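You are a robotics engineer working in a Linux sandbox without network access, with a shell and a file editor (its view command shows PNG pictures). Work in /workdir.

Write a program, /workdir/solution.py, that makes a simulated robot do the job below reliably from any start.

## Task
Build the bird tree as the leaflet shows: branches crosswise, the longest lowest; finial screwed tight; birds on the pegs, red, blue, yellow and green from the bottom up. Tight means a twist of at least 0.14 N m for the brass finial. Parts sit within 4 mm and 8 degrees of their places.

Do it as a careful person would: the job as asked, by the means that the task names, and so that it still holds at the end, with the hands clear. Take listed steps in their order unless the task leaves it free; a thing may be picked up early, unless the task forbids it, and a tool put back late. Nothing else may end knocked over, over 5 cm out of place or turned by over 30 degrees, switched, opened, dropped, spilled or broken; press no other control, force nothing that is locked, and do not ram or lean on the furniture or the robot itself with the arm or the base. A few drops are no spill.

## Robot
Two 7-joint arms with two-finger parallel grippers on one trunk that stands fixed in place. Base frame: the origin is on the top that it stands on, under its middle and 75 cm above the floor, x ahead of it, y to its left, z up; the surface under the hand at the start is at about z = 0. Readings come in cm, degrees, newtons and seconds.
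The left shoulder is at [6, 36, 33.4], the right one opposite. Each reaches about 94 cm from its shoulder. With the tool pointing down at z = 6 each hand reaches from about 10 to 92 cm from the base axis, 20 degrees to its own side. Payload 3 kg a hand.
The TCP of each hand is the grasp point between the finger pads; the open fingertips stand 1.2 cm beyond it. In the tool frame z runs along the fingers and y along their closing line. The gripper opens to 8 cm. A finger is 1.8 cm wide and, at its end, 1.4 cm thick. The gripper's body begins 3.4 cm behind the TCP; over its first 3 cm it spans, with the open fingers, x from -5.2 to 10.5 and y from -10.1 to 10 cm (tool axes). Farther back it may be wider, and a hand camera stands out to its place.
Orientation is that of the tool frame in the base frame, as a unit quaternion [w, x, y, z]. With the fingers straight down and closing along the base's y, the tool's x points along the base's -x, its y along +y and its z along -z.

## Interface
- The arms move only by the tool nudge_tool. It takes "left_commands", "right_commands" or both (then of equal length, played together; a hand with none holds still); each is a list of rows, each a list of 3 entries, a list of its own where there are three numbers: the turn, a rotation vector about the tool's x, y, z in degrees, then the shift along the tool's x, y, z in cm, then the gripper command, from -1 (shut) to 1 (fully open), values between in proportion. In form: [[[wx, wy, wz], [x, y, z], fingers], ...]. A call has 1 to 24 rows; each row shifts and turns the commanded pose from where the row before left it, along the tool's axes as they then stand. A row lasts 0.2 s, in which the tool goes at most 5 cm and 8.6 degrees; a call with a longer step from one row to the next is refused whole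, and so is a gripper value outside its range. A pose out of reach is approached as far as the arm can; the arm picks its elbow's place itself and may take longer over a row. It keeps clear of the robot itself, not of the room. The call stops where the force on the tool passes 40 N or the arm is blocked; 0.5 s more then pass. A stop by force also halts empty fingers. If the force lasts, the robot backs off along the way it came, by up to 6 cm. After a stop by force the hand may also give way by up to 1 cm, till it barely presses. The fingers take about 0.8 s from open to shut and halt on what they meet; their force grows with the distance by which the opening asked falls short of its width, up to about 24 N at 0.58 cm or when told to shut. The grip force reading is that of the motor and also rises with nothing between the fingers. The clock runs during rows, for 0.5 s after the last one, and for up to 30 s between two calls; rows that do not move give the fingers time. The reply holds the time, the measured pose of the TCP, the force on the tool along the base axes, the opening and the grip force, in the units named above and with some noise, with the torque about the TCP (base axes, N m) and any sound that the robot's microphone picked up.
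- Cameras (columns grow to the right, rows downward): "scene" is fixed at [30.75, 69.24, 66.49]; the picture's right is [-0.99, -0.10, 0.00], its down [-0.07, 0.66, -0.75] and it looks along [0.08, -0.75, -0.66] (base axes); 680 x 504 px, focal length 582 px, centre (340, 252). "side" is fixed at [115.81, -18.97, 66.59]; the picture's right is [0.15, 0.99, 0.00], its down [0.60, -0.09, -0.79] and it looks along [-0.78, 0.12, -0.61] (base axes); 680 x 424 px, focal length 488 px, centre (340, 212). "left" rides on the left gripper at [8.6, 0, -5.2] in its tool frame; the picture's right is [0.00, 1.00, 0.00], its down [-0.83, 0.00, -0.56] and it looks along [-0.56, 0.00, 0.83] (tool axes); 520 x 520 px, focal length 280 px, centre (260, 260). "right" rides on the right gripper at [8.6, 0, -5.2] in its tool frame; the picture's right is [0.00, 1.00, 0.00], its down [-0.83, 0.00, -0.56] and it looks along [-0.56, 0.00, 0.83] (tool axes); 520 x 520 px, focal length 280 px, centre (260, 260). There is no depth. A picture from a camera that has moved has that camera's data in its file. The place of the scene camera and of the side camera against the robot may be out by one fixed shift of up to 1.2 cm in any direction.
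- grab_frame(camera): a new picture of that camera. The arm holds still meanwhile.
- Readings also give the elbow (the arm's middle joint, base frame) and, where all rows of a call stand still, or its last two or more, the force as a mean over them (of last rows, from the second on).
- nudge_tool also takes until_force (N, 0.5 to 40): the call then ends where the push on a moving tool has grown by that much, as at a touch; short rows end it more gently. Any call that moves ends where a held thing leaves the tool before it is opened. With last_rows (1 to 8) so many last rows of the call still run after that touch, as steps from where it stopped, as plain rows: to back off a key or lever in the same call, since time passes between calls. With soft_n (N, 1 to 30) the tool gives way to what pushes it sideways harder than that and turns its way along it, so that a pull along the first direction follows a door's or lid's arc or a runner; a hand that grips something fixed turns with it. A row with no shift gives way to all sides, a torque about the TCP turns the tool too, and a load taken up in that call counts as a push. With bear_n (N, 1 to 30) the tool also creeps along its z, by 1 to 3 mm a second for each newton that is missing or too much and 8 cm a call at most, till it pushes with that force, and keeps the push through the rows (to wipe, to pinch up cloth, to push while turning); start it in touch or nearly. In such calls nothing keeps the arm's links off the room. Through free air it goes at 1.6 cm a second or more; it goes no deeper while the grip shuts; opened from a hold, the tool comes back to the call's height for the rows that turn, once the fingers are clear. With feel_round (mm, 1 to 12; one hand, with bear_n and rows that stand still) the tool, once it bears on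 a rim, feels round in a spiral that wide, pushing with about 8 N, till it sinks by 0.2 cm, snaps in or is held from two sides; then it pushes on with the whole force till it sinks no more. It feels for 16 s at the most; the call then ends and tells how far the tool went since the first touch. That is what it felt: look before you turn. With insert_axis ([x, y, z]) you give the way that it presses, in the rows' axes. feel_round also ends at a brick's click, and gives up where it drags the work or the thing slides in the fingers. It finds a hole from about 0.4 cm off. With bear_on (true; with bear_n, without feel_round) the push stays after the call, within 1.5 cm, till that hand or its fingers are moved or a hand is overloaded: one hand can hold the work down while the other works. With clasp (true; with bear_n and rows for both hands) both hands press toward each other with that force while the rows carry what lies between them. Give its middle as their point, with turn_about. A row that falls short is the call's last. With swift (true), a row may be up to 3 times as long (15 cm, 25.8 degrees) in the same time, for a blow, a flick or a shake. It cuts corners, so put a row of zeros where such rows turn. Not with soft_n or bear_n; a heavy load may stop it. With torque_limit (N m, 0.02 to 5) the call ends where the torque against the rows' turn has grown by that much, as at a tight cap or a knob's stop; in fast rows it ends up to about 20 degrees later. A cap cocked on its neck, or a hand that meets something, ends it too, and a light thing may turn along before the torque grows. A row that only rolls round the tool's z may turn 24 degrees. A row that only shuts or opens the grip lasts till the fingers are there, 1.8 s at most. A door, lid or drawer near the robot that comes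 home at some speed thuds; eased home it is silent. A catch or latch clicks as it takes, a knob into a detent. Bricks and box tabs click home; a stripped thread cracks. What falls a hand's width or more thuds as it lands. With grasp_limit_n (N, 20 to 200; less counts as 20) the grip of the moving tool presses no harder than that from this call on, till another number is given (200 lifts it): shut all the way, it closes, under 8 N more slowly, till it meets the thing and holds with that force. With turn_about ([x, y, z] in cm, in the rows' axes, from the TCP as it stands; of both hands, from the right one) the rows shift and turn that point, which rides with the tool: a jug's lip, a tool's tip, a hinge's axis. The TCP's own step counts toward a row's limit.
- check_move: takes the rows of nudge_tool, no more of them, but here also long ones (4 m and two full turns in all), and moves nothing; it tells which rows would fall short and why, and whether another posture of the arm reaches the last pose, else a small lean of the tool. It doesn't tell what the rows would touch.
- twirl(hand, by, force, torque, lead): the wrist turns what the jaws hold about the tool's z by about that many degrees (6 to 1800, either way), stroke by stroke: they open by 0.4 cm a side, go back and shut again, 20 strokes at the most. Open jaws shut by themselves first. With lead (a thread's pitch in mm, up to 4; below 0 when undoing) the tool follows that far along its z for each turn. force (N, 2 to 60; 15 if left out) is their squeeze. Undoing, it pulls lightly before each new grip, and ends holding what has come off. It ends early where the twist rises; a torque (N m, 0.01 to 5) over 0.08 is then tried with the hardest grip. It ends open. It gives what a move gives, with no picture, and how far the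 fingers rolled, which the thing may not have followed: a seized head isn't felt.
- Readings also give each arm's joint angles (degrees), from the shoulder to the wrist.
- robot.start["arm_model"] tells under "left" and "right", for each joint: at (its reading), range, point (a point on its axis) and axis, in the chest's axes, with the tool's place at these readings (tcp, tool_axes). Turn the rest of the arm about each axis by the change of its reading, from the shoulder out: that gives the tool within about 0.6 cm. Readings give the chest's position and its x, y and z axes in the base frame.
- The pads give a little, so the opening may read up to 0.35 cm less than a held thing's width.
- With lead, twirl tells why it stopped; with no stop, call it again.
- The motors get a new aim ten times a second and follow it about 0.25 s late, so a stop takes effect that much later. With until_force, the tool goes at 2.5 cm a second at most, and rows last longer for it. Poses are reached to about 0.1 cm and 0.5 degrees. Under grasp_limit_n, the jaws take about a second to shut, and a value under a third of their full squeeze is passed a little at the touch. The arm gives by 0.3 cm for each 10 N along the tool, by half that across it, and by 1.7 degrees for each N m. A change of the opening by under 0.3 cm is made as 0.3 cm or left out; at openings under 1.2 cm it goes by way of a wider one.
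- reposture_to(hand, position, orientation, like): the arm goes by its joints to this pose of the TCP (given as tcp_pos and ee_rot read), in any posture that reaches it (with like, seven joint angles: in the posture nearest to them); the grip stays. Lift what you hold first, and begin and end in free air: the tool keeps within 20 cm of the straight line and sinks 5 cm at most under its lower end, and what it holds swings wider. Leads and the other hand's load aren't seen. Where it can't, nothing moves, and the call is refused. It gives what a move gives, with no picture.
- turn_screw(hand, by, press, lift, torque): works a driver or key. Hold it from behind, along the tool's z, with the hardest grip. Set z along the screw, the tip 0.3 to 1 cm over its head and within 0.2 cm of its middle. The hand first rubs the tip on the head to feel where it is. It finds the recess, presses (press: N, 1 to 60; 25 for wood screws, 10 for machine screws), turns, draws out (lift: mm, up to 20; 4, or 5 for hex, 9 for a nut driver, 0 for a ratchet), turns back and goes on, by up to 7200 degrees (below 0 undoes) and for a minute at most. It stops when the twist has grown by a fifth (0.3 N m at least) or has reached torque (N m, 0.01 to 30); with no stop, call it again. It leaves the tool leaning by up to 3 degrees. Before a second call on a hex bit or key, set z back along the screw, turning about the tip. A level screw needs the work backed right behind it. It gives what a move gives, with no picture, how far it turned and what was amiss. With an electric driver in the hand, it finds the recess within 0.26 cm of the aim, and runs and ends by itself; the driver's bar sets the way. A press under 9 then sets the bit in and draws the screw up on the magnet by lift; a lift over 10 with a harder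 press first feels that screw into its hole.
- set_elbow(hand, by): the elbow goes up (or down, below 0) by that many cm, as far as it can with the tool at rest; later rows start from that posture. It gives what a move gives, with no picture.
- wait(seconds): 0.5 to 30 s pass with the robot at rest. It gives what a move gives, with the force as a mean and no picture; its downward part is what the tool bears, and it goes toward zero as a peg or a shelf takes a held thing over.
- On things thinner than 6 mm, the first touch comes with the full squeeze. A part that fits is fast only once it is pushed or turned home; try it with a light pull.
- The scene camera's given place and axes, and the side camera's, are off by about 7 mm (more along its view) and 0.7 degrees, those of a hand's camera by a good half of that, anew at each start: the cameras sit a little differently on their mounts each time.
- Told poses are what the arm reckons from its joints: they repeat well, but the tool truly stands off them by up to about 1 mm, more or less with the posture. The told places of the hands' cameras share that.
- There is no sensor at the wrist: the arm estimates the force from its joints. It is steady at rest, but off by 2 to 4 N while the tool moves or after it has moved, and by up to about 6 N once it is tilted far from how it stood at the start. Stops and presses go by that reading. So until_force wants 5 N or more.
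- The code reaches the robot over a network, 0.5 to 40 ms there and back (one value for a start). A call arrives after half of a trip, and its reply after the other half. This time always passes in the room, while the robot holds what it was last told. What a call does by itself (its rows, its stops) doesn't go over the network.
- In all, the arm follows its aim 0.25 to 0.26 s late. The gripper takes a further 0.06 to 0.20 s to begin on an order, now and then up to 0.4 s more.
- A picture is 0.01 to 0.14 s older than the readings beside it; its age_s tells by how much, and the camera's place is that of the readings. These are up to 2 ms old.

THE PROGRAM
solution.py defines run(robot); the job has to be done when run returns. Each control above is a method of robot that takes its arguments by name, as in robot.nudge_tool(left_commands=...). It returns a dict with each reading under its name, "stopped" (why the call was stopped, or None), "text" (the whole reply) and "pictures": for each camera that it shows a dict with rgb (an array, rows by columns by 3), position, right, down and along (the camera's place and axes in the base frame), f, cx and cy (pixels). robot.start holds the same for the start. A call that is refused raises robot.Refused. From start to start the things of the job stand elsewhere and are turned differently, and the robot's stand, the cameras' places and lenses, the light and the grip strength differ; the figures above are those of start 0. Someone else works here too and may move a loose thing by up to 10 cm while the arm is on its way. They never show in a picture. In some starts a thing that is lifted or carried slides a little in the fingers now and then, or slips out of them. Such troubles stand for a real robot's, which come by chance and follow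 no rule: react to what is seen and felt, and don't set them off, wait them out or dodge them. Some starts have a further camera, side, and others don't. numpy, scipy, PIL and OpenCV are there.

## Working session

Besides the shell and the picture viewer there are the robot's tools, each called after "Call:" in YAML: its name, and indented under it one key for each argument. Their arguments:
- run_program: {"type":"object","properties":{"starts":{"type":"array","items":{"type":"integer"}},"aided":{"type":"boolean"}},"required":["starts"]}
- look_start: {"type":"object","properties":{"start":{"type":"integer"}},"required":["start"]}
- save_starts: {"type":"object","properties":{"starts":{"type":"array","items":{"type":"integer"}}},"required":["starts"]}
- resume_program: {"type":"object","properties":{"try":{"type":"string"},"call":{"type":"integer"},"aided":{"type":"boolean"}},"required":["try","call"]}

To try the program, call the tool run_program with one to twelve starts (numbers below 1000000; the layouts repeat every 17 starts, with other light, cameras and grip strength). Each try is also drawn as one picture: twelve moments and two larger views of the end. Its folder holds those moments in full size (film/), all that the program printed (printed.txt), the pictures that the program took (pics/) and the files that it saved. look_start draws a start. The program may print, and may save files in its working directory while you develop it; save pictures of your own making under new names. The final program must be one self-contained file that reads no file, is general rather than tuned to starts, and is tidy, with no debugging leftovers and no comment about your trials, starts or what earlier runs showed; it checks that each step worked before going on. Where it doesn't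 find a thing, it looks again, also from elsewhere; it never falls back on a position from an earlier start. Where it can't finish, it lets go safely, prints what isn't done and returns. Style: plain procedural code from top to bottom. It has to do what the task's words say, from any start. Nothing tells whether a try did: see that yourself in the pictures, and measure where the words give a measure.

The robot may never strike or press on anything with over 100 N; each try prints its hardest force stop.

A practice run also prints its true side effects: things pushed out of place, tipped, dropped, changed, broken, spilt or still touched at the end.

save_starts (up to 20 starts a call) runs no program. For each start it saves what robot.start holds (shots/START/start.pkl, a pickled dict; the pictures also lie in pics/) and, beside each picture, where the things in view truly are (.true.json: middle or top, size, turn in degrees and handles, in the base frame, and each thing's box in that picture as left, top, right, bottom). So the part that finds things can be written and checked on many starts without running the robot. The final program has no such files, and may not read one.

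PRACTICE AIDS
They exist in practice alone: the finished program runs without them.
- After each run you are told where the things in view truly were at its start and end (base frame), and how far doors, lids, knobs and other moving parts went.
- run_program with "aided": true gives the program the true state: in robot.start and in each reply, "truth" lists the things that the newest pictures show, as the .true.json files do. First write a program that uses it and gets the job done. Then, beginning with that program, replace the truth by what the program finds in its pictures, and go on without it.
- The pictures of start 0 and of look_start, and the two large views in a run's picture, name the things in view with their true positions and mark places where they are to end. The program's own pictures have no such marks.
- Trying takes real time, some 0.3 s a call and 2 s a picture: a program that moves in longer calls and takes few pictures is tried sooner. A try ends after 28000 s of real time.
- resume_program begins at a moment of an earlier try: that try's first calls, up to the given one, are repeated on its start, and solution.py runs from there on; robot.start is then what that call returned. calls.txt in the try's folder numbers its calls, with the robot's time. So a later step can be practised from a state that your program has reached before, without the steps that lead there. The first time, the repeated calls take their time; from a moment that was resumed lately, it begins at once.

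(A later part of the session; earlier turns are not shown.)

View /workdir/runs/054_start1007/film.png

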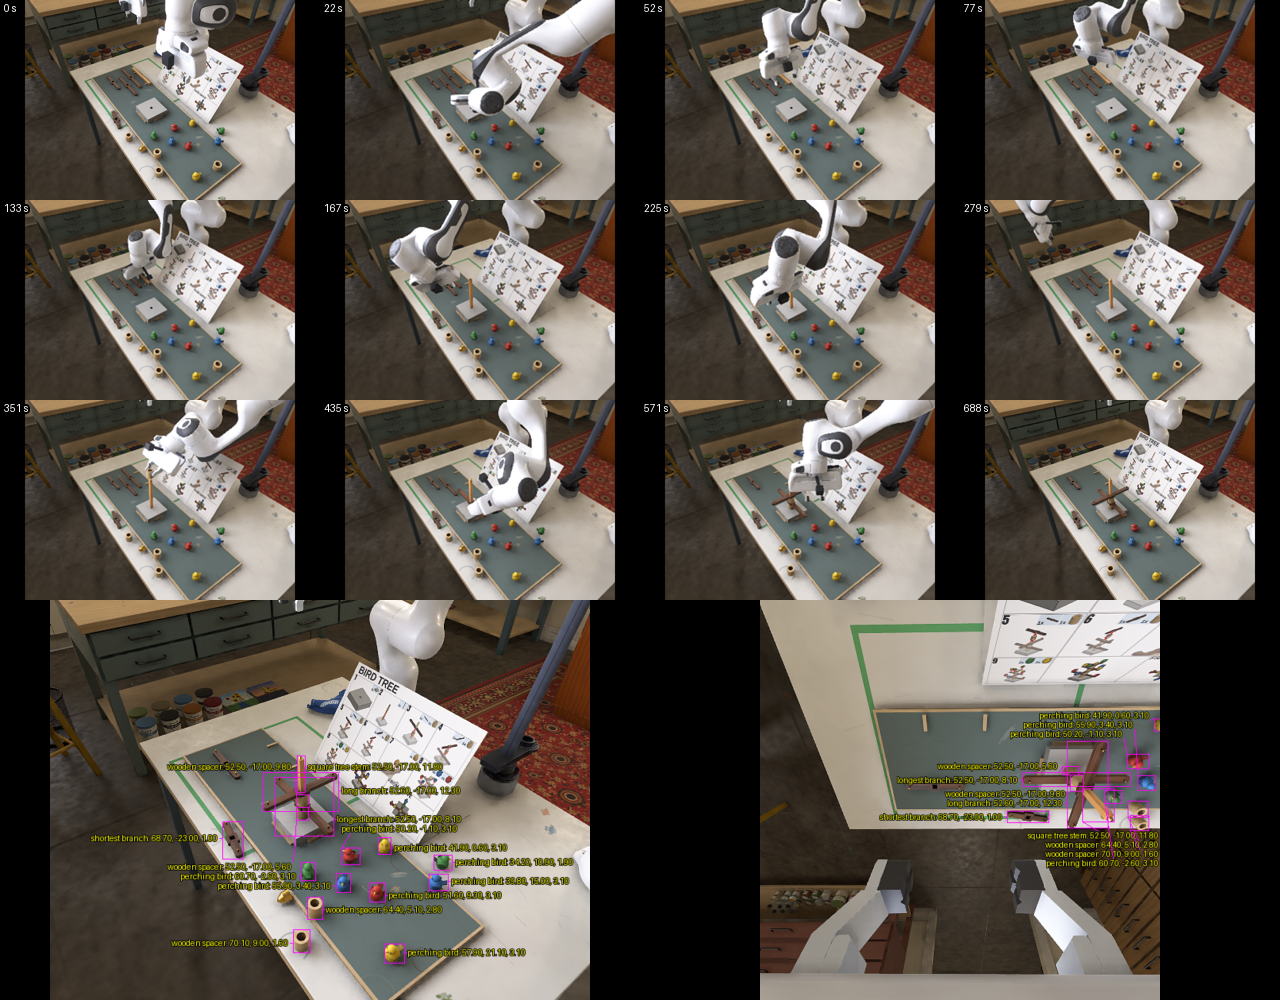

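```bash
cd /workdir; cat src/g_find.py
```

```text
# ---------------------------------------------------------------- finding the parts

GRID_STEP, EDGE_DOUBT = 0.4, 0.45


def ground_height(points, inset=0.0):
    """The height of the table, the board or the base under some points, with their edges drawn in by an inset."""
    x, y, _ = np.moveaxis(np.abs(apply(inv(job.site), points)) + inset, -1, 0)
    on_board = (x < BOARD_HALF[0]) & (y < BOARD_HALF[1])
    return np.where(np.maximum(x, y) < BASE_HALF, BASE_TOP, BOARD_TOP * on_board)


def locate_leaflet(views):
    """Finds the leaning leaflet by the lines that frame its pictures, and notes it as an obstacle."""
    across, up = np.linspace(-20, 20, 40), np.linspace(1.5, 28.5, 24)
    lines = [(0, y, z) for y in across for z in (0.8, 9.7, 18.5, 27.2)]
    lines += [(0, y, z) for y in (-20.2, -10.1, 0, 10.1, 20.2) for z in up if z < 27 and (z > 9.7 or y < -10 or y > 20)]
    lines = apply(turn("y", -30), np.array(lines))
    ink = []
    for view in views:
        grey = view.rgb.mean(2)
        paper = cv2.morphologyEx(grey, cv2.MORPH_CLOSE, np.ones((7, 7), np.uint8))
        ink.append(np.clip((paper - grey) / 15, 0, 1) * (paper > np.percentile(grey, 65)) * view.free)
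    best = np.array([-17.5, -7.0, 0.0])
    for blur, reach, steps in ((2.5, (5, 13, 7), (21, 41, 11)), (1.0, (0.6, 0.8, 1.2), (9, 9, 9))):
        trials = np.array(list(product(*(np.linspace(b - r, b + r, n) for b, r, n in zip(best, reach, steps)))))
        frames = np.array([job.site @ shift(x, y) @ turn("z", heading) for x, y, heading in trials])
        points = apply(frames, lines)
        match = sum(pick_pixels(cv2.GaussianBlur(marks.astype(np.float32), (0, 0), blur), project(view, points)).mean(1)
                    for view, marks in zip(views, ink))
        best, frame = trials[match.argmax()], frames[match.argmax()]
    job.leaflet = [block((-3, -21.4, -1), (0.3, 21.4, 30.5), frame @ turn("y", -30))]


def top_view(views, kind, lift):
    """A grid over the table, and how much of a kind's colour the views see there on parts lifted off the ground.

    Known parts are left out, but not wholly if a lifted part may lie across them.
    """
    grid = apply(job.site, floor_grid(np.arange(-40, 22, GRID_STEP), np.arange(-60, 59, GRID_STEP), 0))
    grid[..., 2] = ground_height(grid) + {"branch": 0.7, "stem": 1.2}.get(kind, 1.4) + lift
    seen, coloured = np.zeros((2, *grid.shape[:2]))
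    for view in views:
        hidden = np.zeros(view.free.shape, np.uint8)
        for part in job.parts:
            if part.pose is not None and part.hand is None:
                for piece in part.shape.pieces[:3]:
                    paint_hull(hidden, project(view, apply(part.pose, piece)))
        trust = view.free * np.where(hidden, 0.04 * (lift > 0), 1)
        pixels = project(view, grid)
        weight = pick_pixels(trust, pixels) * (25 / norm(grid - eye_of(view)[:3, 3], axis=2)) ** 3
        seen += weight
        coloured += weight * pick_pixels(kind_mask(view, kind), pixels)
    return grid, (coloured / (seen + 0.15)).astype(np.float32)


def likely_places(grid, colour, outline, count):
    """The vacant places and headings where a patch of colour best matches a part's outline, a bar with round ends."""
    half, radius = outline
    ticks = GRID_STEP * np.arange(-int((half + radius + 2) / GRID_STEP), int((half + radius + 2) / GRID_STEP) + 1)
    headings = np.arange(0, 180, 4) if half else [0]
    matches = []
    for heading in headings:
        along, across, _ = np.moveaxis(np.abs(apply(turn("z", -heading), floor_grid(ticks, ticks, 0))), -1, 0)
        beyond = np.hypot(np.maximum(along - half, 0), across) - radius
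        inside, around = beyond < 0, (beyond > 0.5) & (beyond < 1.6)
        zones = [inside, inside & (along >= half - 1), around, around & (along >= half) & (across < radius)]
        weights = sum(sign * zone / zone.sum() for sign, zone in zip((0.5, 0.5, -0.5, -0.5), zones))
        matches.append(cv2.filter2D(colour, -1, weights.astype(np.float32)))
    match, best = np.max(matches, 0), np.argmax(matches, 0)
    places = []
    while len(places) < count and match.max() > 0.17:
        peak = np.unravel_index(match.argmax(), match.shape)
        if not is_taken(grid[peak]):
            places.append((grid[peak], headings[best[peak]] + heading_of(job.site[:, 0])))
        match[norm((grid - grid[peak])[..., :2], axis=2) < 2.2 + half / 4] = 0
    return places


def attitudes(kind, heading, slopes):
    """The ways in which a part of a kind may stand, and those in which it may lie or lean; a long one may slope."""
    lines = [turn("z", heading) @ turn("y", -slope) for slope in slopes]
    if kind == "stem":
        return [line @ turn("y", 90) for line in lines], [line @ turn("y", -90) for line in lines]
    if kind == "branch":
        return lines, [line @ turn("x", roll) for line in lines for roll in (-25, 25, -55, 55, -90, 90, -149, 149, 180)]
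    rolls = range(0, 360, 30) if kind in BIRD_COLOURS else [0]
    leans = {"spacer": (25, 60, 90), "finial": (30, 90, 120)}.get(kind, (30, 97))
    lying = [turn("z", toward) @ turn("y", lean) @ turn("z", roll)
             for lean, toward, roll in product(leans, range(0, 360, 24), rolls)]
    return [turn("z", roll) for roll in rolls], lying


def colour_cover(pieces, poses, views, kind):
    """For each pose, the share of some pieces' outer points that the views see in a kind's colour."""
    points = np.vstack([piece.mean(0) + 0.8 * (piece[::len(piece) // 12 + 1] - piece.mean(0)) for piece in pieces])
    seen, coloured = np.zeros((2, len(poses)))
    for view in views:
        pixels = project(view, apply(poses, points))
        free = pick_pixels(view.free, pixels)
        seen += free.sum(1)
        coloured += (free & pick_pixels(kind_mask(view, kind), pixels)).sum(1)
    return coloured / (seen + 1)


def silhouette_match(shape, pose, views, kind):
    """How well the shape's silhouette and the patch of its colour there overlap, from 0 to 1."""
    shared, either = 0.0, 1.0
    for view in views:
        pieces = [project(view, apply(pose, piece)) for piece in shape.pieces]
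        band = int(0.6 * view.focal / norm(centre_of(shape, pose) - eye_of(view)[:3, 3])) + 1
        left, top = np.maximum(np.vstack(pieces).min(0).astype(int) - band, 0)
        right, bottom = np.maximum(np.vstack(pieces).max(0).astype(int) + band, 0)
        free, coloured = (image[top:bottom, left:right] for image in (view.free, kind_mask(view, kind)))
        if free.size:
            inside = np.zeros(free.shape, np.uint8)
            for piece in pieces:
                paint_hull(inside, piece - (left, top))
            near = cv2.dilate(inside, np.ones((2 * band + 1, 2 * band + 1), np.uint8)) > 0
            shared += (free & coloured & (inside > 0)).sum()
            either += (free & near & (coloured | (inside > 0))).sum()
    return shared / either


def settled(part, pose, views):
    """A loose part's pose, fitted from a guess on, and its match. A round part gets its y axis level."""
    shape, covers = part.shape, covers_for(part, pose)
    upright = lean_of(pose) < 0.1 and not shape.outline[0]
    if shape.outline[0]:
        spread = (0.25, 0.25, 0.3, 2.5, 2.5, 2)
    else:
        spread = (0.2, 0.2, 0.1, 0, 0, 9) if upright else (0.2, 0.2, 0.2, 9, 9, 9)
    pose, quality = fit_pose(shape, pose, views, spread, part.kind, covers)
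    if part.kind == "spacer" and lean_of(pose) > 90:
        pose = pose @ shift(z=SPACER_HEIGHT) @ turn("x", 180)
    if part.kind in ROUND_KINDS:
        pose = shift(*pose[:3, 3]) @ turn("z", 0 if upright else heading_of(pose[:, 2])) @ turn("y", lean_of(pose))
    quality = np.sqrt(quality * silhouette_match(shape, pose, views, part.kind))
    if part.kind == "stem":
        quality *= 0.85 + 0.25 * colour_cover(shape.pieces[1:], pose[None], views, "finial")[0]
    elif not upright and lean_of(pose) > (100 if part.kind == "branch" else 0):
        quality *= 0.95
    height = min(clearance(shape, pose), clearance(shape, pose, EDGE_DOUBT), key=abs)
    if abs(height) > 0.3 and not shape.outline[0]:
        quality *= 0.93
    return moved(pose, (0, 0, -height if abs(height) < 0.3 else 0)), quality


def best_views(place, views):
    """The nearest views that show a place clearly."""
    around = place + 1.5 * np.array(list(product((-1, 1), (-1, 1), [0])))
    views = [view for view in views if pick_pixels(view.free, project(view, around)).mean() > 0.7]
    views.sort(key=lambda view: norm(eye_of(view)[:3, 3] - place))
    reach = [norm(eye_of(view)[:3, 3] - place) for view in views]
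    return [view for k, view in enumerate(views[:3]) if k < 2 or reach[k] < 1.5 * reach[0]]


def clearance(shape, poses, inset=0.0):
    """How high a shape floats above the ground in some poses; a small one that stands does so under its middle."""
    corners, foot = apply(poses, shape.corners[::len(shape.corners) // 150 + 1]), poses[..., None, :3, 3]
    stands = (lean_of(poses) < 0.1)[..., None] & (shape.outline[0] == 0)
    return (corners[..., 2] - np.where(stands, ground_height(foot), ground_height(corners, inset))).min(-1)


def grounded(shape, centres, turns, lifts):
    """The poses of a shape that is turned in some ways, some lifts off the ground, its middle over some points.

    One that barely reaches over an edge is taken to rest beside it.
    """
    poses = np.array([shift(*centre) @ np.array(turns) @ shift(*-shape.middle) for centre in centres])
    poses[..., 2, 3] -= clearance(shape, poses, EDGE_DOUBT)
    return np.concatenate([shift(z=lift) @ poses for lift in lifts])


def long_axis(part, pose):
    """The heading and the slope of a long part."""
    axis = pose[:3, 2 if part.kind == "stem" else 0]
    return heading_of(axis), np.degrees(np.arcsin(axis[2]))


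def fit_at(part, place, heading, views, lifted=False):
    """The best fit of a part at a place and its match, tried from the attitudes that suit its colour, then its edges.

    A lifted part may lie on other things.
    """
    shape, views = part.shape, best_views(place, views)
    if len(views) < 2:
        return None, 0.0
    steps = np.array(list(product((0, -0.35, 0.35), (0, -0.35, 0.35), [0])))
    lifts = (0, 0.5, 1, 1.7) if lifted else (0.7, 0) if part.kind == "stem" else [0]
    fits, tries = [], 2 + lifted
    for group in attitudes(part.kind, heading, np.arange(-18, 19, 4.5) if lifted else [0]):
        poses = grounded(shape, place + steps, group, lifts)
        cover = np.array([colour_cover(shape.pieces[:3], some, views, part.kind) for some in poses])
        poses = poses[cover.argmax(0), np.arange(len(group))][np.argsort(-cover.max(0))[:20]]
        poses = sorted(poses, key=lambda pose: -silhouette_match(shape, pose, views, part.kind))
        fits += [settled(part, pose, views) for pose in poses[:tries]]
    pose = max(fits, key=lambda fit: fit[1])[0]
    heading, slope = long_axis(part, pose)
    standing, lying = attitudes(part.kind, heading, [slope])
    lifts = [max(clearance(shape, pose, EDGE_DOUBT), 0) if lifted or part.kind == "stem" else 0]
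    if part.kind in BIRD_COLOURS:
        poses = [*grounded(shape, [centre_of(shape, pose)], standing, lifts)[0],
                 *(pose @ turn("z", roll) for roll in range(15, 360, 15))]
    else:
        poses = grounded(shape, [centre_of(shape, pose)], standing + lying, lifts)[0]
    covers = covers_for(part, pose)
    poses = sorted(poses, key=lambda pose: -edge_match(shape, pose, views, part.kind, covers))
    return max(fits + [settled(part, pose, views) for pose in poses[:tries]], key=lambda fit: fit[1])


def find_parts(views, least, lifts=(0,)):
    """Gives a pose to each lost part that the views show; the best matches take their places first."""
    while True:
        lost, fits = [part for part in job.parts if part.pose is None], []
        groups = {}
        for part in lost:
            groups.setdefault((part.kind, id(part.shape)), []).append(part)
        for alike, lift in product(groups.values(), lifts):
            part, count = alike[0], len(alike) + 2 + 3 * (len(lost) < 4 and not lift)
            for place, heading in likely_places(*top_view(views, part.kind, lift), part.shape.outline, count):
                fits.append((*fit_at(part, place, heading, views, lift > 0), alike))
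        for pose, quality, alike in sorted(fits, key=lambda fit: -fit[1]):
            free = [part for part in alike if part.pose is None]
            if free and quality > least and not is_taken(centre_of(free[0].shape, pose)):
                free[0].pose = pose
        if all(part.pose is None for part in lost):
            return


def is_taken(place):
    known = [part for part in job.parts if part.pose is not None and part.hand is None]
    return any(gaps(place[None], part_boxes(part, part.pose))[0] < 0.1 for part in known)
```

```bash
cd /workdir; cat src/d_see.py; cat src/f_survey.py
```

```text
# ---------------------------------------------------------------- pictures

# Hue from and to, saturation from and to, least brightness.
COLOURS = {"red": (-12, 11, 0.5, 1, 35), "blue": (200, 228, 0.36, 1, 25), "yellow": (35, 60, 0.5, 1, 35),
           "green": (95, 145, 0.26, 1, 20), "finial": (34, 60, 0.33, 1, 25), "spacer": (22, 40, 0.16, 0.52, 62),
           "stem": (23, 37, 0.36, 0.7, 62), "branch": (-35, 24, 0.1, 0.62, 25)}


def as_view(camera, picture):
    """A picture with its camera's told pose; that of a hand's camera is corrected by job.lens."""
    told = shift(*picture["position"])
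    left, _, right = np.linalg.svd(np.stack([picture["right"], picture["down"], picture["along"]], 1))
    told[:3, :3] = left @ right
    rgb = cv2.GaussianBlur(np.asarray(picture["rgb"], np.float32), (0, 0), 0.7)
    view = SimpleNamespace(camera=camera, told=told, focal=picture["f"], rgb=rgb, kinds={},
                           centre=np.array([picture["cx"], picture["cy"]]) - 0.5, free=np.ones(rgb.shape[:2], bool))
    if camera in HANDS:
        view.tool = told @ inv(CAMERA_MOUNT)
        view.tool[:3, 3] = job.now[camera + "_tcp_pos"]
        view.told, view.opening = view.tool @ CAMERA_MOUNT, job.now[camera + "_width"]
        mask_gripper(view)
    return view


def look(camera):
    return as_view(camera, call("grab_frame", camera=camera)["pictures"][camera])


def eye_of(view):
    return view.told @ job.lens.get(view.camera, np.eye(4))


def project(view, points, eye=None):
    local = apply(inv(eye_of(view) if eye is None else eye), points)
    return local[..., :2] / np.maximum(local[..., 2:], 0.5) * view.focal + view.centre


def pick_pixels(image, pixels, outside=0):
    """The image's values at the nearest pixels."""
    column, row = np.moveaxis(np.rint(pixels).astype(int), -1, 0)
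    inside = (column >= 0) & (column < image.shape[1]) & (row >= 0) & (row < image.shape[0])
    values = image[np.where(inside, row, 0), np.where(inside, column, 0)]
    values[~inside] = outside
    return values


def paint_hull(mask, pixels):
    hull = cv2.convexHull(np.rint(np.clip(pixels, -3000, 3000) * 8).astype(np.int32))
    cv2.fillConvexPoly(mask, hull, 1, shift=3)


def mask_gripper(view):
    """Leaves out the pixels of a hand's picture that its own fingers and body cover."""
    mask = np.zeros(view.rgb.shape[:2], np.uint8)
    for box in finger_boxes(view.opening + 0.1) + [block((-2, -10, -5), (2, 10, -3.5))]:
        paint_hull(mask, project(view, apply(view.tool, skin(box, 30))))
    view.free = cv2.dilate(mask, np.ones((7, 7), np.uint8)) == 0


def floor_grid(xs, ys, z):
    return np.stack(np.broadcast_arrays(xs[:, None], ys[None, :], z), -1).astype(float)


def board_colour(view):
    """Where a picture has the board's greyish teal, judged against the picture's own whites."""
    rgb = cv2.GaussianBlur(view.rgb, (0, 0), 1.5) + 4
    light = rgb.mean(2)
    whites = rgb[(light > np.percentile(light, 75)) & (rgb.max(2) < 252)]
    red, green, blue = np.moveaxis(np.log(rgb / np.median(whites / whites[:, 1:2], 0)), -1, 0)
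    return (red - green < -0.05) & (red - green > -0.3) & (np.abs(blue - green - 0.03) < 0.12)


def locate_board(views):
    """The rough pose of the board's middle on the table, x away from the robot, and how well it matches."""
    xs, ys = np.arange(-10.0, 110), np.arange(-90.0, 90)
    grid = floor_grid(xs, ys, BOARD_TOP)
    teal = np.any([pick_pixels(board_colour(view) & view.free, project(view, grid)) for view in views], 0)
    offsets = floor_grid(np.arange(-50.0, 51), np.arange(-50.0, 51), 0)
    best = (-np.inf, None)
    for heading in np.arange(-90, 90, 1.5):
        x, y, _ = np.moveaxis(np.abs(apply(turn("z", -heading), offsets)), -1, 0)
        face = (x < BOARD_HALF[0] - 0.85) & (y < BOARD_HALF[1] - 0.85) & (np.maximum(x, y) > BASE_HALF + 1)
        weights = np.where(face, 1.0, -1.0 * ((x < BOARD_HALF[0] + 4) & (y < BOARD_HALF[1] + 4))) / face.sum()
        match = cv2.filter2D(teal.astype(np.float32), -1, weights.astype(np.float32), borderType=cv2.BORDER_CONSTANT)
        i, j = np.unravel_index(match.argmax(), match.shape)
        if match[i, j] > best[0]:
            away = np.cos(np.radians(heading - heading_of((xs[i], ys[j])))) > 0
            best = (match[i, j], shift(xs[i], ys[j]) @ turn("z", heading if away else heading + 180))
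    return best[1], best[0]


def balance_colours(hand, views):
    """Notes the colour cast of a hand's camera, as it shows on the board."""
    grid = apply(job.site, floor_grid(np.arange(-12.0, 12), np.arange(-42.0, 42), BOARD_TOP))
    colours = np.vstack([pick_pixels(view.rgb, project(view, grid))[pick_pixels(view.free, project(view, grid))]
                         for view in views]) + 1
    job.cast[hand] = (np.median(colours / colours[:, 1:2], 0) / (0.89, 1, 1.02)).astype(np.float32)


def kind_mask(view, kind):
    """Where a picture has the colour of a kind of part."""
    if not view.kinds:
        hue, strength, light = np.moveaxis(cv2.cvtColor(view.rgb / job.cast[view.camera], cv2.COLOR_RGB2HSV), -1, 0)
        hue = (hue + 60) % 360 - 60
        view.kinds = {name: (hue > first) & (hue < last) & (strength > pale) & (strength < vivid) & (light > dark)
                      for name, (first, last, pale, vivid, dark) in COLOURS.items()}
        holes = ndimage.label(~view.kinds["spacer"])[0]
        view.kinds["spacer"] |= np.bincount(holes.ravel())[holes] < 2500
    return view.kinds[kind]


# ---------------------------------------------------------------- looking around

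def view_poses(target, distance, headings, tilts):
    """Tool poses that show a point in the clear part of the hand's picture."""
    spot = CAMERA_MOUNT[:3, 3] + distance * turn("y", -20)[:3, 2]
    return np.array([shift(*target) @ pointing(*way) @ shift(*-spot) for way in product(headings, tilts)])


def open_poses(hand, poses):
    """The postures for some poses and their costs, infinite where the hand has no room."""
    postures, cost = best_postures(hand, poses)
    cost[least_gap(poses, carried_cloud(hand), obstacles(hand)) < 2] = np.inf
    return postures, cost


def look_from(hand, poses, extra_cost=0):
    """A picture from the easiest of some poses, or None if none can be reached."""
    park(HANDS[hand == "left"])
    postures, cost = open_poses(hand, poses)
    cost += extra_cost
    for k in np.argsort(cost)[:4]:
        if np.isfinite(cost[k]):
            try:
                travel(hand, poses[k], postures[k])
                return look(hand)
            except Setback:
                continue
    return None


def views_of_base(hand):
    """Pictures of the base with the hand turned in as many different ways as come easily."""
    poses = view_poses(job.site[:3, 3] + (0, 0, BASE_TOP), 22, range(0, 360, 30), (-55, -20, 18))
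    park(HANDS[hand == "left"])
    postures, cost = open_poses(hand, poses)
    chosen = [cost.argmin()]
    for _ in range(7):
        apart = np.min([norm(rotation_between(poses[k], poses), axis=1) for k in chosen], 0)
        chosen.append((apart - 20 * cost).argmax())
    views = []
    while chosen:
        k = min(chosen, key=lambda k: np.abs(postures[k] - posture(hand)).max())
        chosen.remove(k)
        views.append(look_from(hand, poses[k:k + 1]))
    return [view for view in views if view is not None]


def handiest(point):
    """The hands in the order of how easily they get above a point."""
    return sorted(HANDS, key=lambda hand: abs(norm(point[:2] - (6, 36 if hand == "left" else -36)) - 50))


def views_of_table(spots, distance):
    """Pictures looking down on some points of the table."""
    views = []
    for spot in sorted(spots, key=lambda spot: handiest(spot)[0]):
        poses = view_poses(spot, distance, range(0, 360, 30), (-20, -32, -8))
        for hand in handiest(spot):
            view = look_from(hand, poses, np.tile((0, 0.5, 0.5), 12))
            if view is not None:
                views.append(view)
                break
    return views


def table_spots(xs, ys):
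    return list(apply(job.site, floor_grid(np.array(xs), np.array(ys), 0).reshape(-1, 3)))


def find_base():
    """Finds the board, then the base on it, and calibrates the hands' cameras there; gives far and close pictures."""
    overview = [as_view(camera, picture) for camera, picture in job.robot.start["pictures"].items()]
    for attempt in range(3):
        job.site, match = locate_board(overview)
        found, leaning = bool(match > 0.5), job.site @ shift(-14.5) @ turn("y", -30)
        job.unseen = [block((-25, -50, -5), (25, 50, 5), job.site), block((-10, -37, 0), (0, 23, 31), leaning)] * found
        for hand in HANDS:
            park(hand)
        overview = [look(camera) for camera in job.robot.start["pictures"] if camera in HANDS or attempt or not found]
        if found or attempt:
            close = {}
            for hand in HANDS:
                job.lens[hand], close[hand] = np.eye(4), views_of_base(hand)
                if calibrate(hand, close[hand]) < 0.5:
                    break
                balance_colours(hand, close[hand])
            else:
                return [view for view in overview if view.camera in HANDS], close["left"] + close["right"]
            overview += sum(close.values(), [])
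    raise Setback("the base was not found")


def get_bearings():
    """Finds the base and the leaflet; gives pictures of the whole table."""
    overview, close = find_base()
    table = views_of_table(table_spots((-9, 11), (-36, -18, 0, 18, 36)), 28)
    for hand in HANDS:
        calibrate(hand, [view for view in close + table + overview if view.camera == hand])
    locate_leaflet(table + overview)
    job.ground += furniture(job.site)
    job.base = SimpleNamespace(kind=None, shape=base_shape(), pose=job.site, seat=job.site)
    return table + close
```

```bash
cd /workdir; cat src/i_act.py | head -420
```

```text
# ---------------------------------------------------------------- keeping track of the parts

GOOD_MATCH, FAIR_MATCH, POOR_MATCH, NO_MATCH = 0.68, 0.55, 0.42, 0.33


def shows(part, pose, view):
    """Whether a picture has a clear sight of a part's middle."""
    middle = centre_of(part.shape, pose)[None]
    seen = apply(inv(eye_of(view)), middle)
    hidden = any(crossing(seen, np.zeros(3), box_planes(box))[1][0] for box in covers_for(part, pose)(view))
    return not hidden and pick_pixels(view.free, project(view, middle))[0]


def lose(part, place):
    part.hand, part.pose, part.built, part.last_place = None, None, False, place


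def refit(part, views):
    """Fits a loose part anew to close pictures; it counts as lost if it is not there any more."""
    place, heading = centre_of(part.shape, part.pose), long_axis(part, part.pose)[0]
    fit = settled(part, part.pose, views)
    for enough, lifted in ((GOOD_MATCH, False), (FAIR_MATCH + 0.05, True)):
        if fit[1] < enough:
            fit = max(fit, fit_at(part, place, heading, views, lifted), key=lambda fit: fit[1])
    part.pose = fit[0]
    if fit[1] < FAIR_MATCH:
        lose(part, place)


def notice_changes(place, views):
    """Fits those loose parts near a place anew that the pictures do not show just where they were."""
    for part in job.parts:
        pose = part.pose
        if pose is not None and not part.built and norm((centre_of(part.shape, pose) - place)[:2]) < 16:
            clear = [view for view in views if shows(part, pose, view)]
            cover = colour_cover(part.shape.pieces[:1], pose[None], clear, part.kind)[0]
            if len(clear) > 1 and cover < 0.7:
                refit(part, clear)
                if part.pose is None and cover > 0.25:
                    part.pose = pose


def search(part):
    """Looks for a lost part: first where it was last, then all over the table, then from in between.

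    Meanwhile the arms keep off its seat, where it may have stuck.
    """
    job.unseen = [box for seat in seats(part)[0][:2] for box in part_boxes(part, seat)]
    make_room(job.moving)
    around = floor_grid(np.array([-6.0, 6]), np.array([-6.0, 6]), 0).reshape(-1, 3) + part.last_place * (1, 1, 0)
    views = []
    for spots in (list(around), table_spots((-9, 11), (-36, -18, 0, 18, 36)),
                  table_spots((-20, 1, 18), (-48, -27, -9, 9, 27, 48))):
        views += views_of_table(spots, 28)
        notice_changes(part.last_place, views[:len(around)])
        find_parts(views, FAIR_MATCH, lifts=(0, 1.2))
        if part.pose is not None:
            job.unseen = []
            return
    raise Failure("the %s was not found" % part.name)


def is_held(part):
    return job.now[part.hand + "_width"] > 0.6 * part.width


def count_as_dropped(part):
    hand = part.hand
    lose(part, tool_pose(hand)[:3, 3])
    set_opening(hand, part.width + JAW_ROOM)
    raise Setback("it slipped out of the fingers")


def check_hold(part):
    """Notes if a part has left the fingers, or if it hangs in them by a thinner piece and has to be put down."""
    if not is_held(part):
        width = set_opening(part.hand, 0)
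        if width < 0.15:
            count_as_dropped(part)
        down = -tool_pose(part.hand)[2, :3] * (1, 0, 1)
        part.in_hand, part.width, part.misses = moved(part.in_hand, 2.5 * down), width, 2
        raise Setback("it slid in the fingers")


def fit_held(part, start, views, spread):
    """A held part's pose in the hand, fitted from a guess on, with its match and how swollen it looks."""
    covers = covers_for(part, views[0].tool @ start)
    pivot = shift(*centre_of(part.shape, start) * (part.shape.outline[0] == 0))

    def posed(numbers):
        return pivot @ nudge(numbers[:6] * spread[:6]) @ inv(pivot) @ start

    def swelling(numbers):
        return (part.swelling or 0) + numbers[6] * spread[6]

    def placing(numbers, view):
        return inv(eye_of(view)) @ view.tool @ posed(numbers) @ swell(part.shape, swelling(numbers))

    numbers, quality = fit_edges(part.shape, placing, 7, views, part.kind, covers)
    return posed(numbers), quality, swelling(numbers)


def fit_in_hand(part, views):
    """Fits a held part to its hand's pictures; it stays near where it was unless it has plainly slid or turned."""
    check_hold(part)
    swelling = 1.0 if part.swelling is None else 0.3
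    narrow, wide = (0.07, 0.05, 0.07, 1.2, 1.5, 2, swelling), (0.4, 0.08, 0.4, 3, 8, 5, 0.3)
    pose, quality, swelling = fit_held(part, part.in_hand, views, narrow)
    pivot, down = shift(*centre_of(part.shape, pose) * (part.shape.outline[0] == 0)), -views[0].tool[2, :3] * (1, 0, 1)
    starts = [pose, moved(pose, down), *(pivot @ turn("y", angle) @ inv(pivot) @ pose for angle in (-14, 14))]
    other = max((fit_held(part, start, views, wide) for start in starts), key=lambda fit: fit[1])[0]
    other, better, _ = fit_held(part, other, views, (0.2, 0.05, 0.2, 1.2, 3, 2, 0.3))
    if better > quality + 0.06:
        pose, quality = other, better
    elif part.swelling is None:
        part.swelling = swelling
    if part.kind == "stem":
        pose = pose @ turn("z", (heading_of(pose[1]) + 45) % 90 - 45)  # The flat pads square it up.
    part.in_hand = pose
    return quality


def fit_mate(part, views):
    """Fits the thing that a part is to go on to the pictures of the hand that brings it."""
    mate = mate_of(part)
    tilt = 3.0 if sum(other.built for other in job.parts if other.kind == part.kind) == 1 else 1.0
    spread = {None: (0.1, 0.1, 0.05, 0, 0, 0.3), "stem": (0.15, 0.15, 0.07, 0.8, 0.8, 2),
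              "branch": (0.15, 0.15, 0.12, 0.5, tilt, 2.5)}
    pose, quality = fit_pose(mate.shape, mate.seat, views, spread[mate.kind], mate.kind, covers_for(mate, mate.seat))
    if quality > POOR_MATCH:
        mate.pose = pose
    return quality


# ---------------------------------------------------------------- taking hold and letting go

PAD_GIVE = 0.12


def move(hand, goal, pace=4.0):
    stopped = slide(hand, goal, pace)
    if stopped:
        raise Setback(stopped)


def feel_to(hand, goal, pace, force):
    """Moves toward a pose till something is touched; tells how far short of it that was."""
    stopped = slide(hand, goal, pace, until_force=force)
    if stopped and "left the tool" in stopped:
        raise Setback(stopped)
    return norm(goal[:3, 3] - tool_pose(hand)[:3, 3]) if stopped else 0.0


def withdraw(hand, distance):
    """Takes hand and arm away from what they are close to: upward or backward, or aside if that is much freer."""
    job.moving, tool = hand, job.aim[hand]
    ways = [up * np.array([0, 0, 1]) - (1 - up) * tool[:3, 2] for up in (1, 0.5, 0)]
    ways += [(job.site @ turn("z", angle))[:3, 0] + (0, 0, rise) for angle in range(0, 360, 45) for rise in (0, 0.5, 2)]
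    paths = np.array([[moved(tool, way / norm(way) * distance * k / 6) for k in range(1, 7)] for way in ways])
    cost = np.exp(-4 * room_around(hand, paths.reshape(-1, 4, 4))).reshape(len(ways), -1).sum(1)
    cost[3:] = 2 * cost[3:] + 0.01
    move(hand, paths[cost.argmin(), -1], 1.5)


def make_room(hand):
    if room_around(hand, job.aim[hand][None])[0] < 1.8:
        withdraw(hand, 4)


def views_beside(hand, tool, back):
    """Pictures from either side, some way behind a pose that the tool is to reach."""
    park(HANDS[hand == "left"])
    steps, cloud, boxes = sidesteps(back), carried_cloud(hand), obstacles(hand)
    for side, more in product((0, 1), (1.5, 2.1)):
        wider = list(steps)
        wider[side] = sidesteps(back)[side] * np.array([1, more, 1])
        roomy = not job.due.cramped and least_gap(tool[None] @ shift(*wider[side]), cloud, boxes)[0] > 0.9
        if roomy and np.isfinite(best_postures(hand, tool[None], 0.3, wider)[1][0]):
            steps = wider
    go_to(hand, tool, steps)
    first = look(hand)
    move(hand, tool @ shift(*steps[1]))
    return [first, look(hand)]


def widest_opening(hand, part, tool, width):
    """How far the jaws can open round a part without touching anything else."""
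    more = np.array([0, 0.3, 0.6, 0.9, 1.2])
    room = room_for(hand, part, np.array([tool] * len(more)), width + more, [(0, 0, 0), (0, 0, -2), (0, 0, -4)])
    return width + JAW_ROOM + more[room > 0.7 * min(room[0], 0.4)].max(initial=0)


def push_aside(part):
    """Pushes a part toward the open with one finger, if there is room for that."""
    hand, start, end = choose_push(part)
    if hand is not None:
        set_opening(hand, 8)
        go_to(hand, start, [(0, 0, -AIM_BACK), (inv(start) @ end)[:3, 3]])
        if feel_to(hand, start, 0.5, 7) < 0.35:
            feel_to(hand, end, 0.4, 7)
            part.pose = moved(part.pose, (job.aim[hand] - start)[:3, 3])
        withdraw(hand, AIM_BACK)


def pick_up(part):
    """Chooses a grasp, looks at the part from just behind it, takes it and lifts it."""
    hand, grasp = choose_grasp(part, HANDS)
    if hand is None:
        part.misses += 1
        if part.misses > 1:
            push_aside(part)
        job.failed = []
        lose(part, centre_of(part.shape, part.pose))
        raise Setback("there is no room to take it")
    tool = part.pose @ grasp.taken
    set_opening(hand, widest_opening(hand, part, tool, grasp.width))
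    views = views_beside(hand, tool, LOOK_BACK)
    refit(part, views)
    notice_changes(tool[:3, 3], views)
    find_parts(views, GOOD_MATCH)
    if part.pose is None:
        raise Setback("it is not where it was")
    _, grasp = choose_grasp(part, [hand], like=tool)
    if grasp is None:
        raise Setback("it lies otherwise than it did")
    tool = part.pose @ grasp.taken
    job.tried, opening = (hand, tool), widest_opening(hand, part, tool, grasp.width)
    if abs(opening - job.now[hand + "_width"]) > 0.25:
        set_opening(hand, opening)
    move(hand, tool @ shift(z=1 - LOOK_BACK))
    if feel_to(hand, tool, 0.5, 7) > 0.35:
        raise Setback("the hand met something on its way")
    reached = tool_pose(hand)
    width = set_opening(hand, 0) + PAD_GIVE
    if abs(width - grasp.width) > min(0.35, 0.55 * grasp.width):
        set_opening(hand, opening)
        raise Setback("the jaws closed to %.1f cm instead of %.1f cm" % (width, grasp.width))
    part.hand, part.width, part.in_hand = hand, grasp.width, inv(grasp.held)
    part.swelling, part.misses, part.cramped = None, 0, False
    part.in_hand[[0, 2], 3] += (inv(reached) @ tool)[[0, 2], 3]
    withdraw(hand, 3)
    fit_in_hand(part, [look(hand)])


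def let_go(part, back):
    """Opens the jaws and backs off."""
    hand, tool = part.hand, job.aim[part.hand]
    set_opening(hand, widest_opening(hand, part, tool, part.width))
    part.hand, part.pose = None, tool @ part.in_hand
    move(hand, tool @ shift(z=-back), 1.0)


def is_upturned(part):
    """Whether a branch is held from below."""
    return part.kind == "branch" and part.in_hand[2, 2] > 0.5


def hand_over(part):
    """Passes an upturned branch to the other hand, which takes it from the side of its pegs."""
    giver, taker = part.hand, HANDS[part.hand == "left"]
    giving, end, hold = choose_meeting(part)
    set_opening(taker, 4.5)
    go_to(taker, giving @ part.in_hand @ hold, [(0, 0, -APART), (0, 0, 0)])
    travel(giver, giving, end)
    fit_in_hand(part, [look(giver)])
    taking = giving @ part.in_hand @ hold
    move(taker, taking @ shift(z=-4))
    if feel_to(taker, taking, 0.5, 7) > 0.35 or abs(set_opening(taker, 0) + PAD_GIVE - 1.8) > 0.35:
        set_opening(taker, 4.5)
        move(taker, taking @ shift(z=-APART))
        part.misses += 1
        raise Setback("the other hand did not get hold of it")
    set_opening(giver, 4.5)
    part.hand, part.width, part.in_hand, part.swelling, part.misses = taker, 1.8, inv(hold), None, 0
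    move(giver, giving @ shift(z=-APART), 2)
    park(giver)
    fit_in_hand(part, [look(taker)])


def put_down(part):
    """Puts a held part on a free spot of the board, upright if the grasp allows."""
    hand, (tool, upright) = part.hand, choose_stopover(part)
    if tool is None:
        raise Setback("there is no room to put it down")
    go_to(hand, tool, [(0, 0, -4)])
    move(hand, tool @ shift(z=-1.5))
    check_hold(part)
    feel_to(hand, tool, 0.25, 5)
    let_go(part, LOOK_BACK)
    if upright:
        part.pose = shift(*part.pose[:2, 3], BOARD_TOP) @ turn("z", heading_of(part.pose[:, 0]))
    job.rested.append(part.pose)


# ---------------------------------------------------------------- putting a part in its place

THREAD_PITCH, LEAST_TURNS, MOST_TURNS, AMPLE_TWIST, ENOUGH_TWIST = 1.0, 4.5, 8.5, 0.2, 0.17
LOW_HOLD, ASKEW = 1.5, 5.5


def choose_seat(part, like=None):
    """The best seat for a held part and the height above it to let go at, or None. With like, one near that seat."""
    poses, entry = seats(part)
    cost, drop = (values[0] for values in mount_costs(part.hand, part, inv(part.in_hand)[None], np.array([part.width])))
    if like is not None:
        at_hand = can_slide_to(part.hand, raised(poses @ inv(part.in_hand), poses[0], entry))
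        cost[~(at_hand & resembles(like, poses, 2))] = np.inf
    return (poses[cost.argmin()], drop[cost.argmin()]) if np.isfinite(cost.min()) else (None, None)


def height_above(part, seat, axis):
    return ((tool_pose(part.hand) @ part.in_hand - seat)[:3, 3]) @ axis[:3, 2]


def has_turned(part, view):
    """Whether a held part has plainly given way in the fingers; only then is its new place noted."""
    before = part.in_hand
    quality = fit_in_hand(part, [view])
    twist = rotation_between(before, part.in_hand)[:2 if part.kind in ROUND_KINDS else 3]
    slid = norm(centre_of(part.shape, part.in_hand) - centre_of(part.shape, before))
    if quality > 0.45 and (norm(twist) > 9 or slid > 0.55):
        return True
    part.in_hand = before
    return False


def branch_sag(bird, seat, view):
    """How far a lowered bird has pushed its branch down, which it does when it misses the peg."""
    branch = mate_of(bird)
    perch, covers = inv(branch.pose) @ seat, covers_for(branch, branch.pose)
    level = fit_pose(branch.shape, branch.pose, [view], (0.05, 0.05, 0.03, 0.3, 3, 0.7), "branch", covers)
    tipped = branch.pose @ turn("y", np.degrees(PEG_HEIGHT / perch[0, 3]))
    pushed = fit_pose(branch.shape, tipped, [view], (0.05, 0.05, 0.03, 0.3, 0.7, 0.7), "branch", covers)
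    pose = pushed[0] if pushed[1] > max(level[1] + 0.06, POOR_MATCH) else level[0]
    return (seat - pose @ perch)[2, 3]


def trial_seats(part, seat):
    """A seat, then ever farther places on a spiral round it.

    For the close-fitting stem the spiral is finer and drawn out along the fingers, and it is also turned a little.
    A bird gets one trial for each look, since a miss shifts its branch.
    """
    if part.kind == "stem":
        spacing, count, twist = (0.07, 0.036, 0), 36, 1.3
    else:
        spacing, count, twist = (0.09, 0.09, 0), 1 if part.kind in BIRD_COLOURS else 12, 0
    axes = turn("z", heading_of((seat @ inv(part.in_hand))[:, 2]))[:3, :3]
    offsets = [axes @ (turn("z", 137.5 * k)[:3, 0] * spacing) * np.sqrt(k) for k in range(count)]
    return [moved(seat, offset) @ turn("z", twist * ((k + 1) % 3 - 1)) for k, offset in enumerate(offsets)]


def thread_on(part, seat, drop):
    """Lowers a held part onto its mate, and tries again close by when it meets a rim."""
    hand, (poses, entry) = part.hand, seats(part)
    axis = poses[0]
    engaged = entry - {"stem": 0.6, "spacer": 1.3, "branch": 1.3, "finial": -0.1}.get(part.kind, 0.5)
    for trial in trial_seats(part, seat):
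        aim = trial @ inv(part.in_hand)
        move(hand, raised(aim, axis, entry + 0.4), 1.0)
        feel_to(hand, raised(aim, axis, max(drop, engaged - 0.5, 0.05)), 0.15, 5)
        if height_above(part, seat, axis) < engaged:
            if not is_held(part):
                return
            view = look(hand)
            if has_turned(part, view):
                break
            if part.kind not in BIRD_COLOURS or branch_sag(part, seat, view) < 0.6 + 0.1 * part.misses:
                if drop < engaged - 0.5:
                    feel_to(hand, raised(aim, axis, drop), 0.3, 8)
                return
        move(hand, raised(aim, axis, entry + 0.4), 1.0)
    move(hand, raised(aim, axis, entry + HOVER), 1.0)
    part.misses += 1
    raise Setback("it would not go on")


def twirl(hand, by, **options):
    """Turns the finial along its thread; tells how far, and why that ended early, if so."""
    reply = call("twirl", hand=hand, by=by, force=20, lead=np.sign(by) * THREAD_PITCH, **options)
    job.aim[hand], job.grip[hand] = tool_pose(hand), job.now[hand + "_width"] / 4 - 1
    return reply.get("fingers rolled", 0), reply["stopped"] or ""


def reach_round(part):
    """Brings the open jaws low round the finial on the stem, where they have the best hold."""
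    hand, seat = part.hand, seats(part)[0][0]
    set_opening(hand, part.width + 1.4)
    feel_to(hand, raised(job.aim[hand], seat, LOW_HOLD - (inv(seat) @ job.aim[hand])[2, 3]), 0.3, 5)


def screw_tight(part):
    """Turns the finial till it is tight after enough turns; tells whether that was felt.

    Where it binds early it is backed off and started again. Jaws that keep sliding round it ask for less twist.
    """
    hand, turned = part.hand, 0
    for _ in range(10):
        if abs(job.now[hand + "_width"] - part.width) > 0.4:
            reach_round(part)
        rolled, stopped = twirl(hand, 720, torque=AMPLE_TWIST if turned < 360 * MOST_TURNS else ENOUGH_TWIST)
        turned += rolled
        slid_off = rolled > 45 and "shut on nothing" in stopped
        if not is_held(part) and not slid_off:
            count_as_dropped(part)
        if "rose to the torque" in stopped and turned > 360 * LEAST_TURNS:
            return True
        if stopped and rolled < 45:
            twirl(hand, -min(turned + 90, 1800))
            turned = 0
    return False


def pose_on_seat(part, views):
    """The pose in which some pictures show a part on its seat, or None if they do not."""
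    fit_mate(part, views)
    seat = mate_of(part).pose @ inv(mate_of(part).seat) @ part.seat
    spread, covers = (0.15, 0.15, 0.25, 2, 2, 0 if part.kind in ROUND_KINDS else 4), covers_for(part, seat)
    pose, quality = fit_pose(part.shape, seat, views, spread, part.kind, covers)
    for twist in (-18, 18, -36, 36) * (part.kind in BIRD_COLOURS):
```

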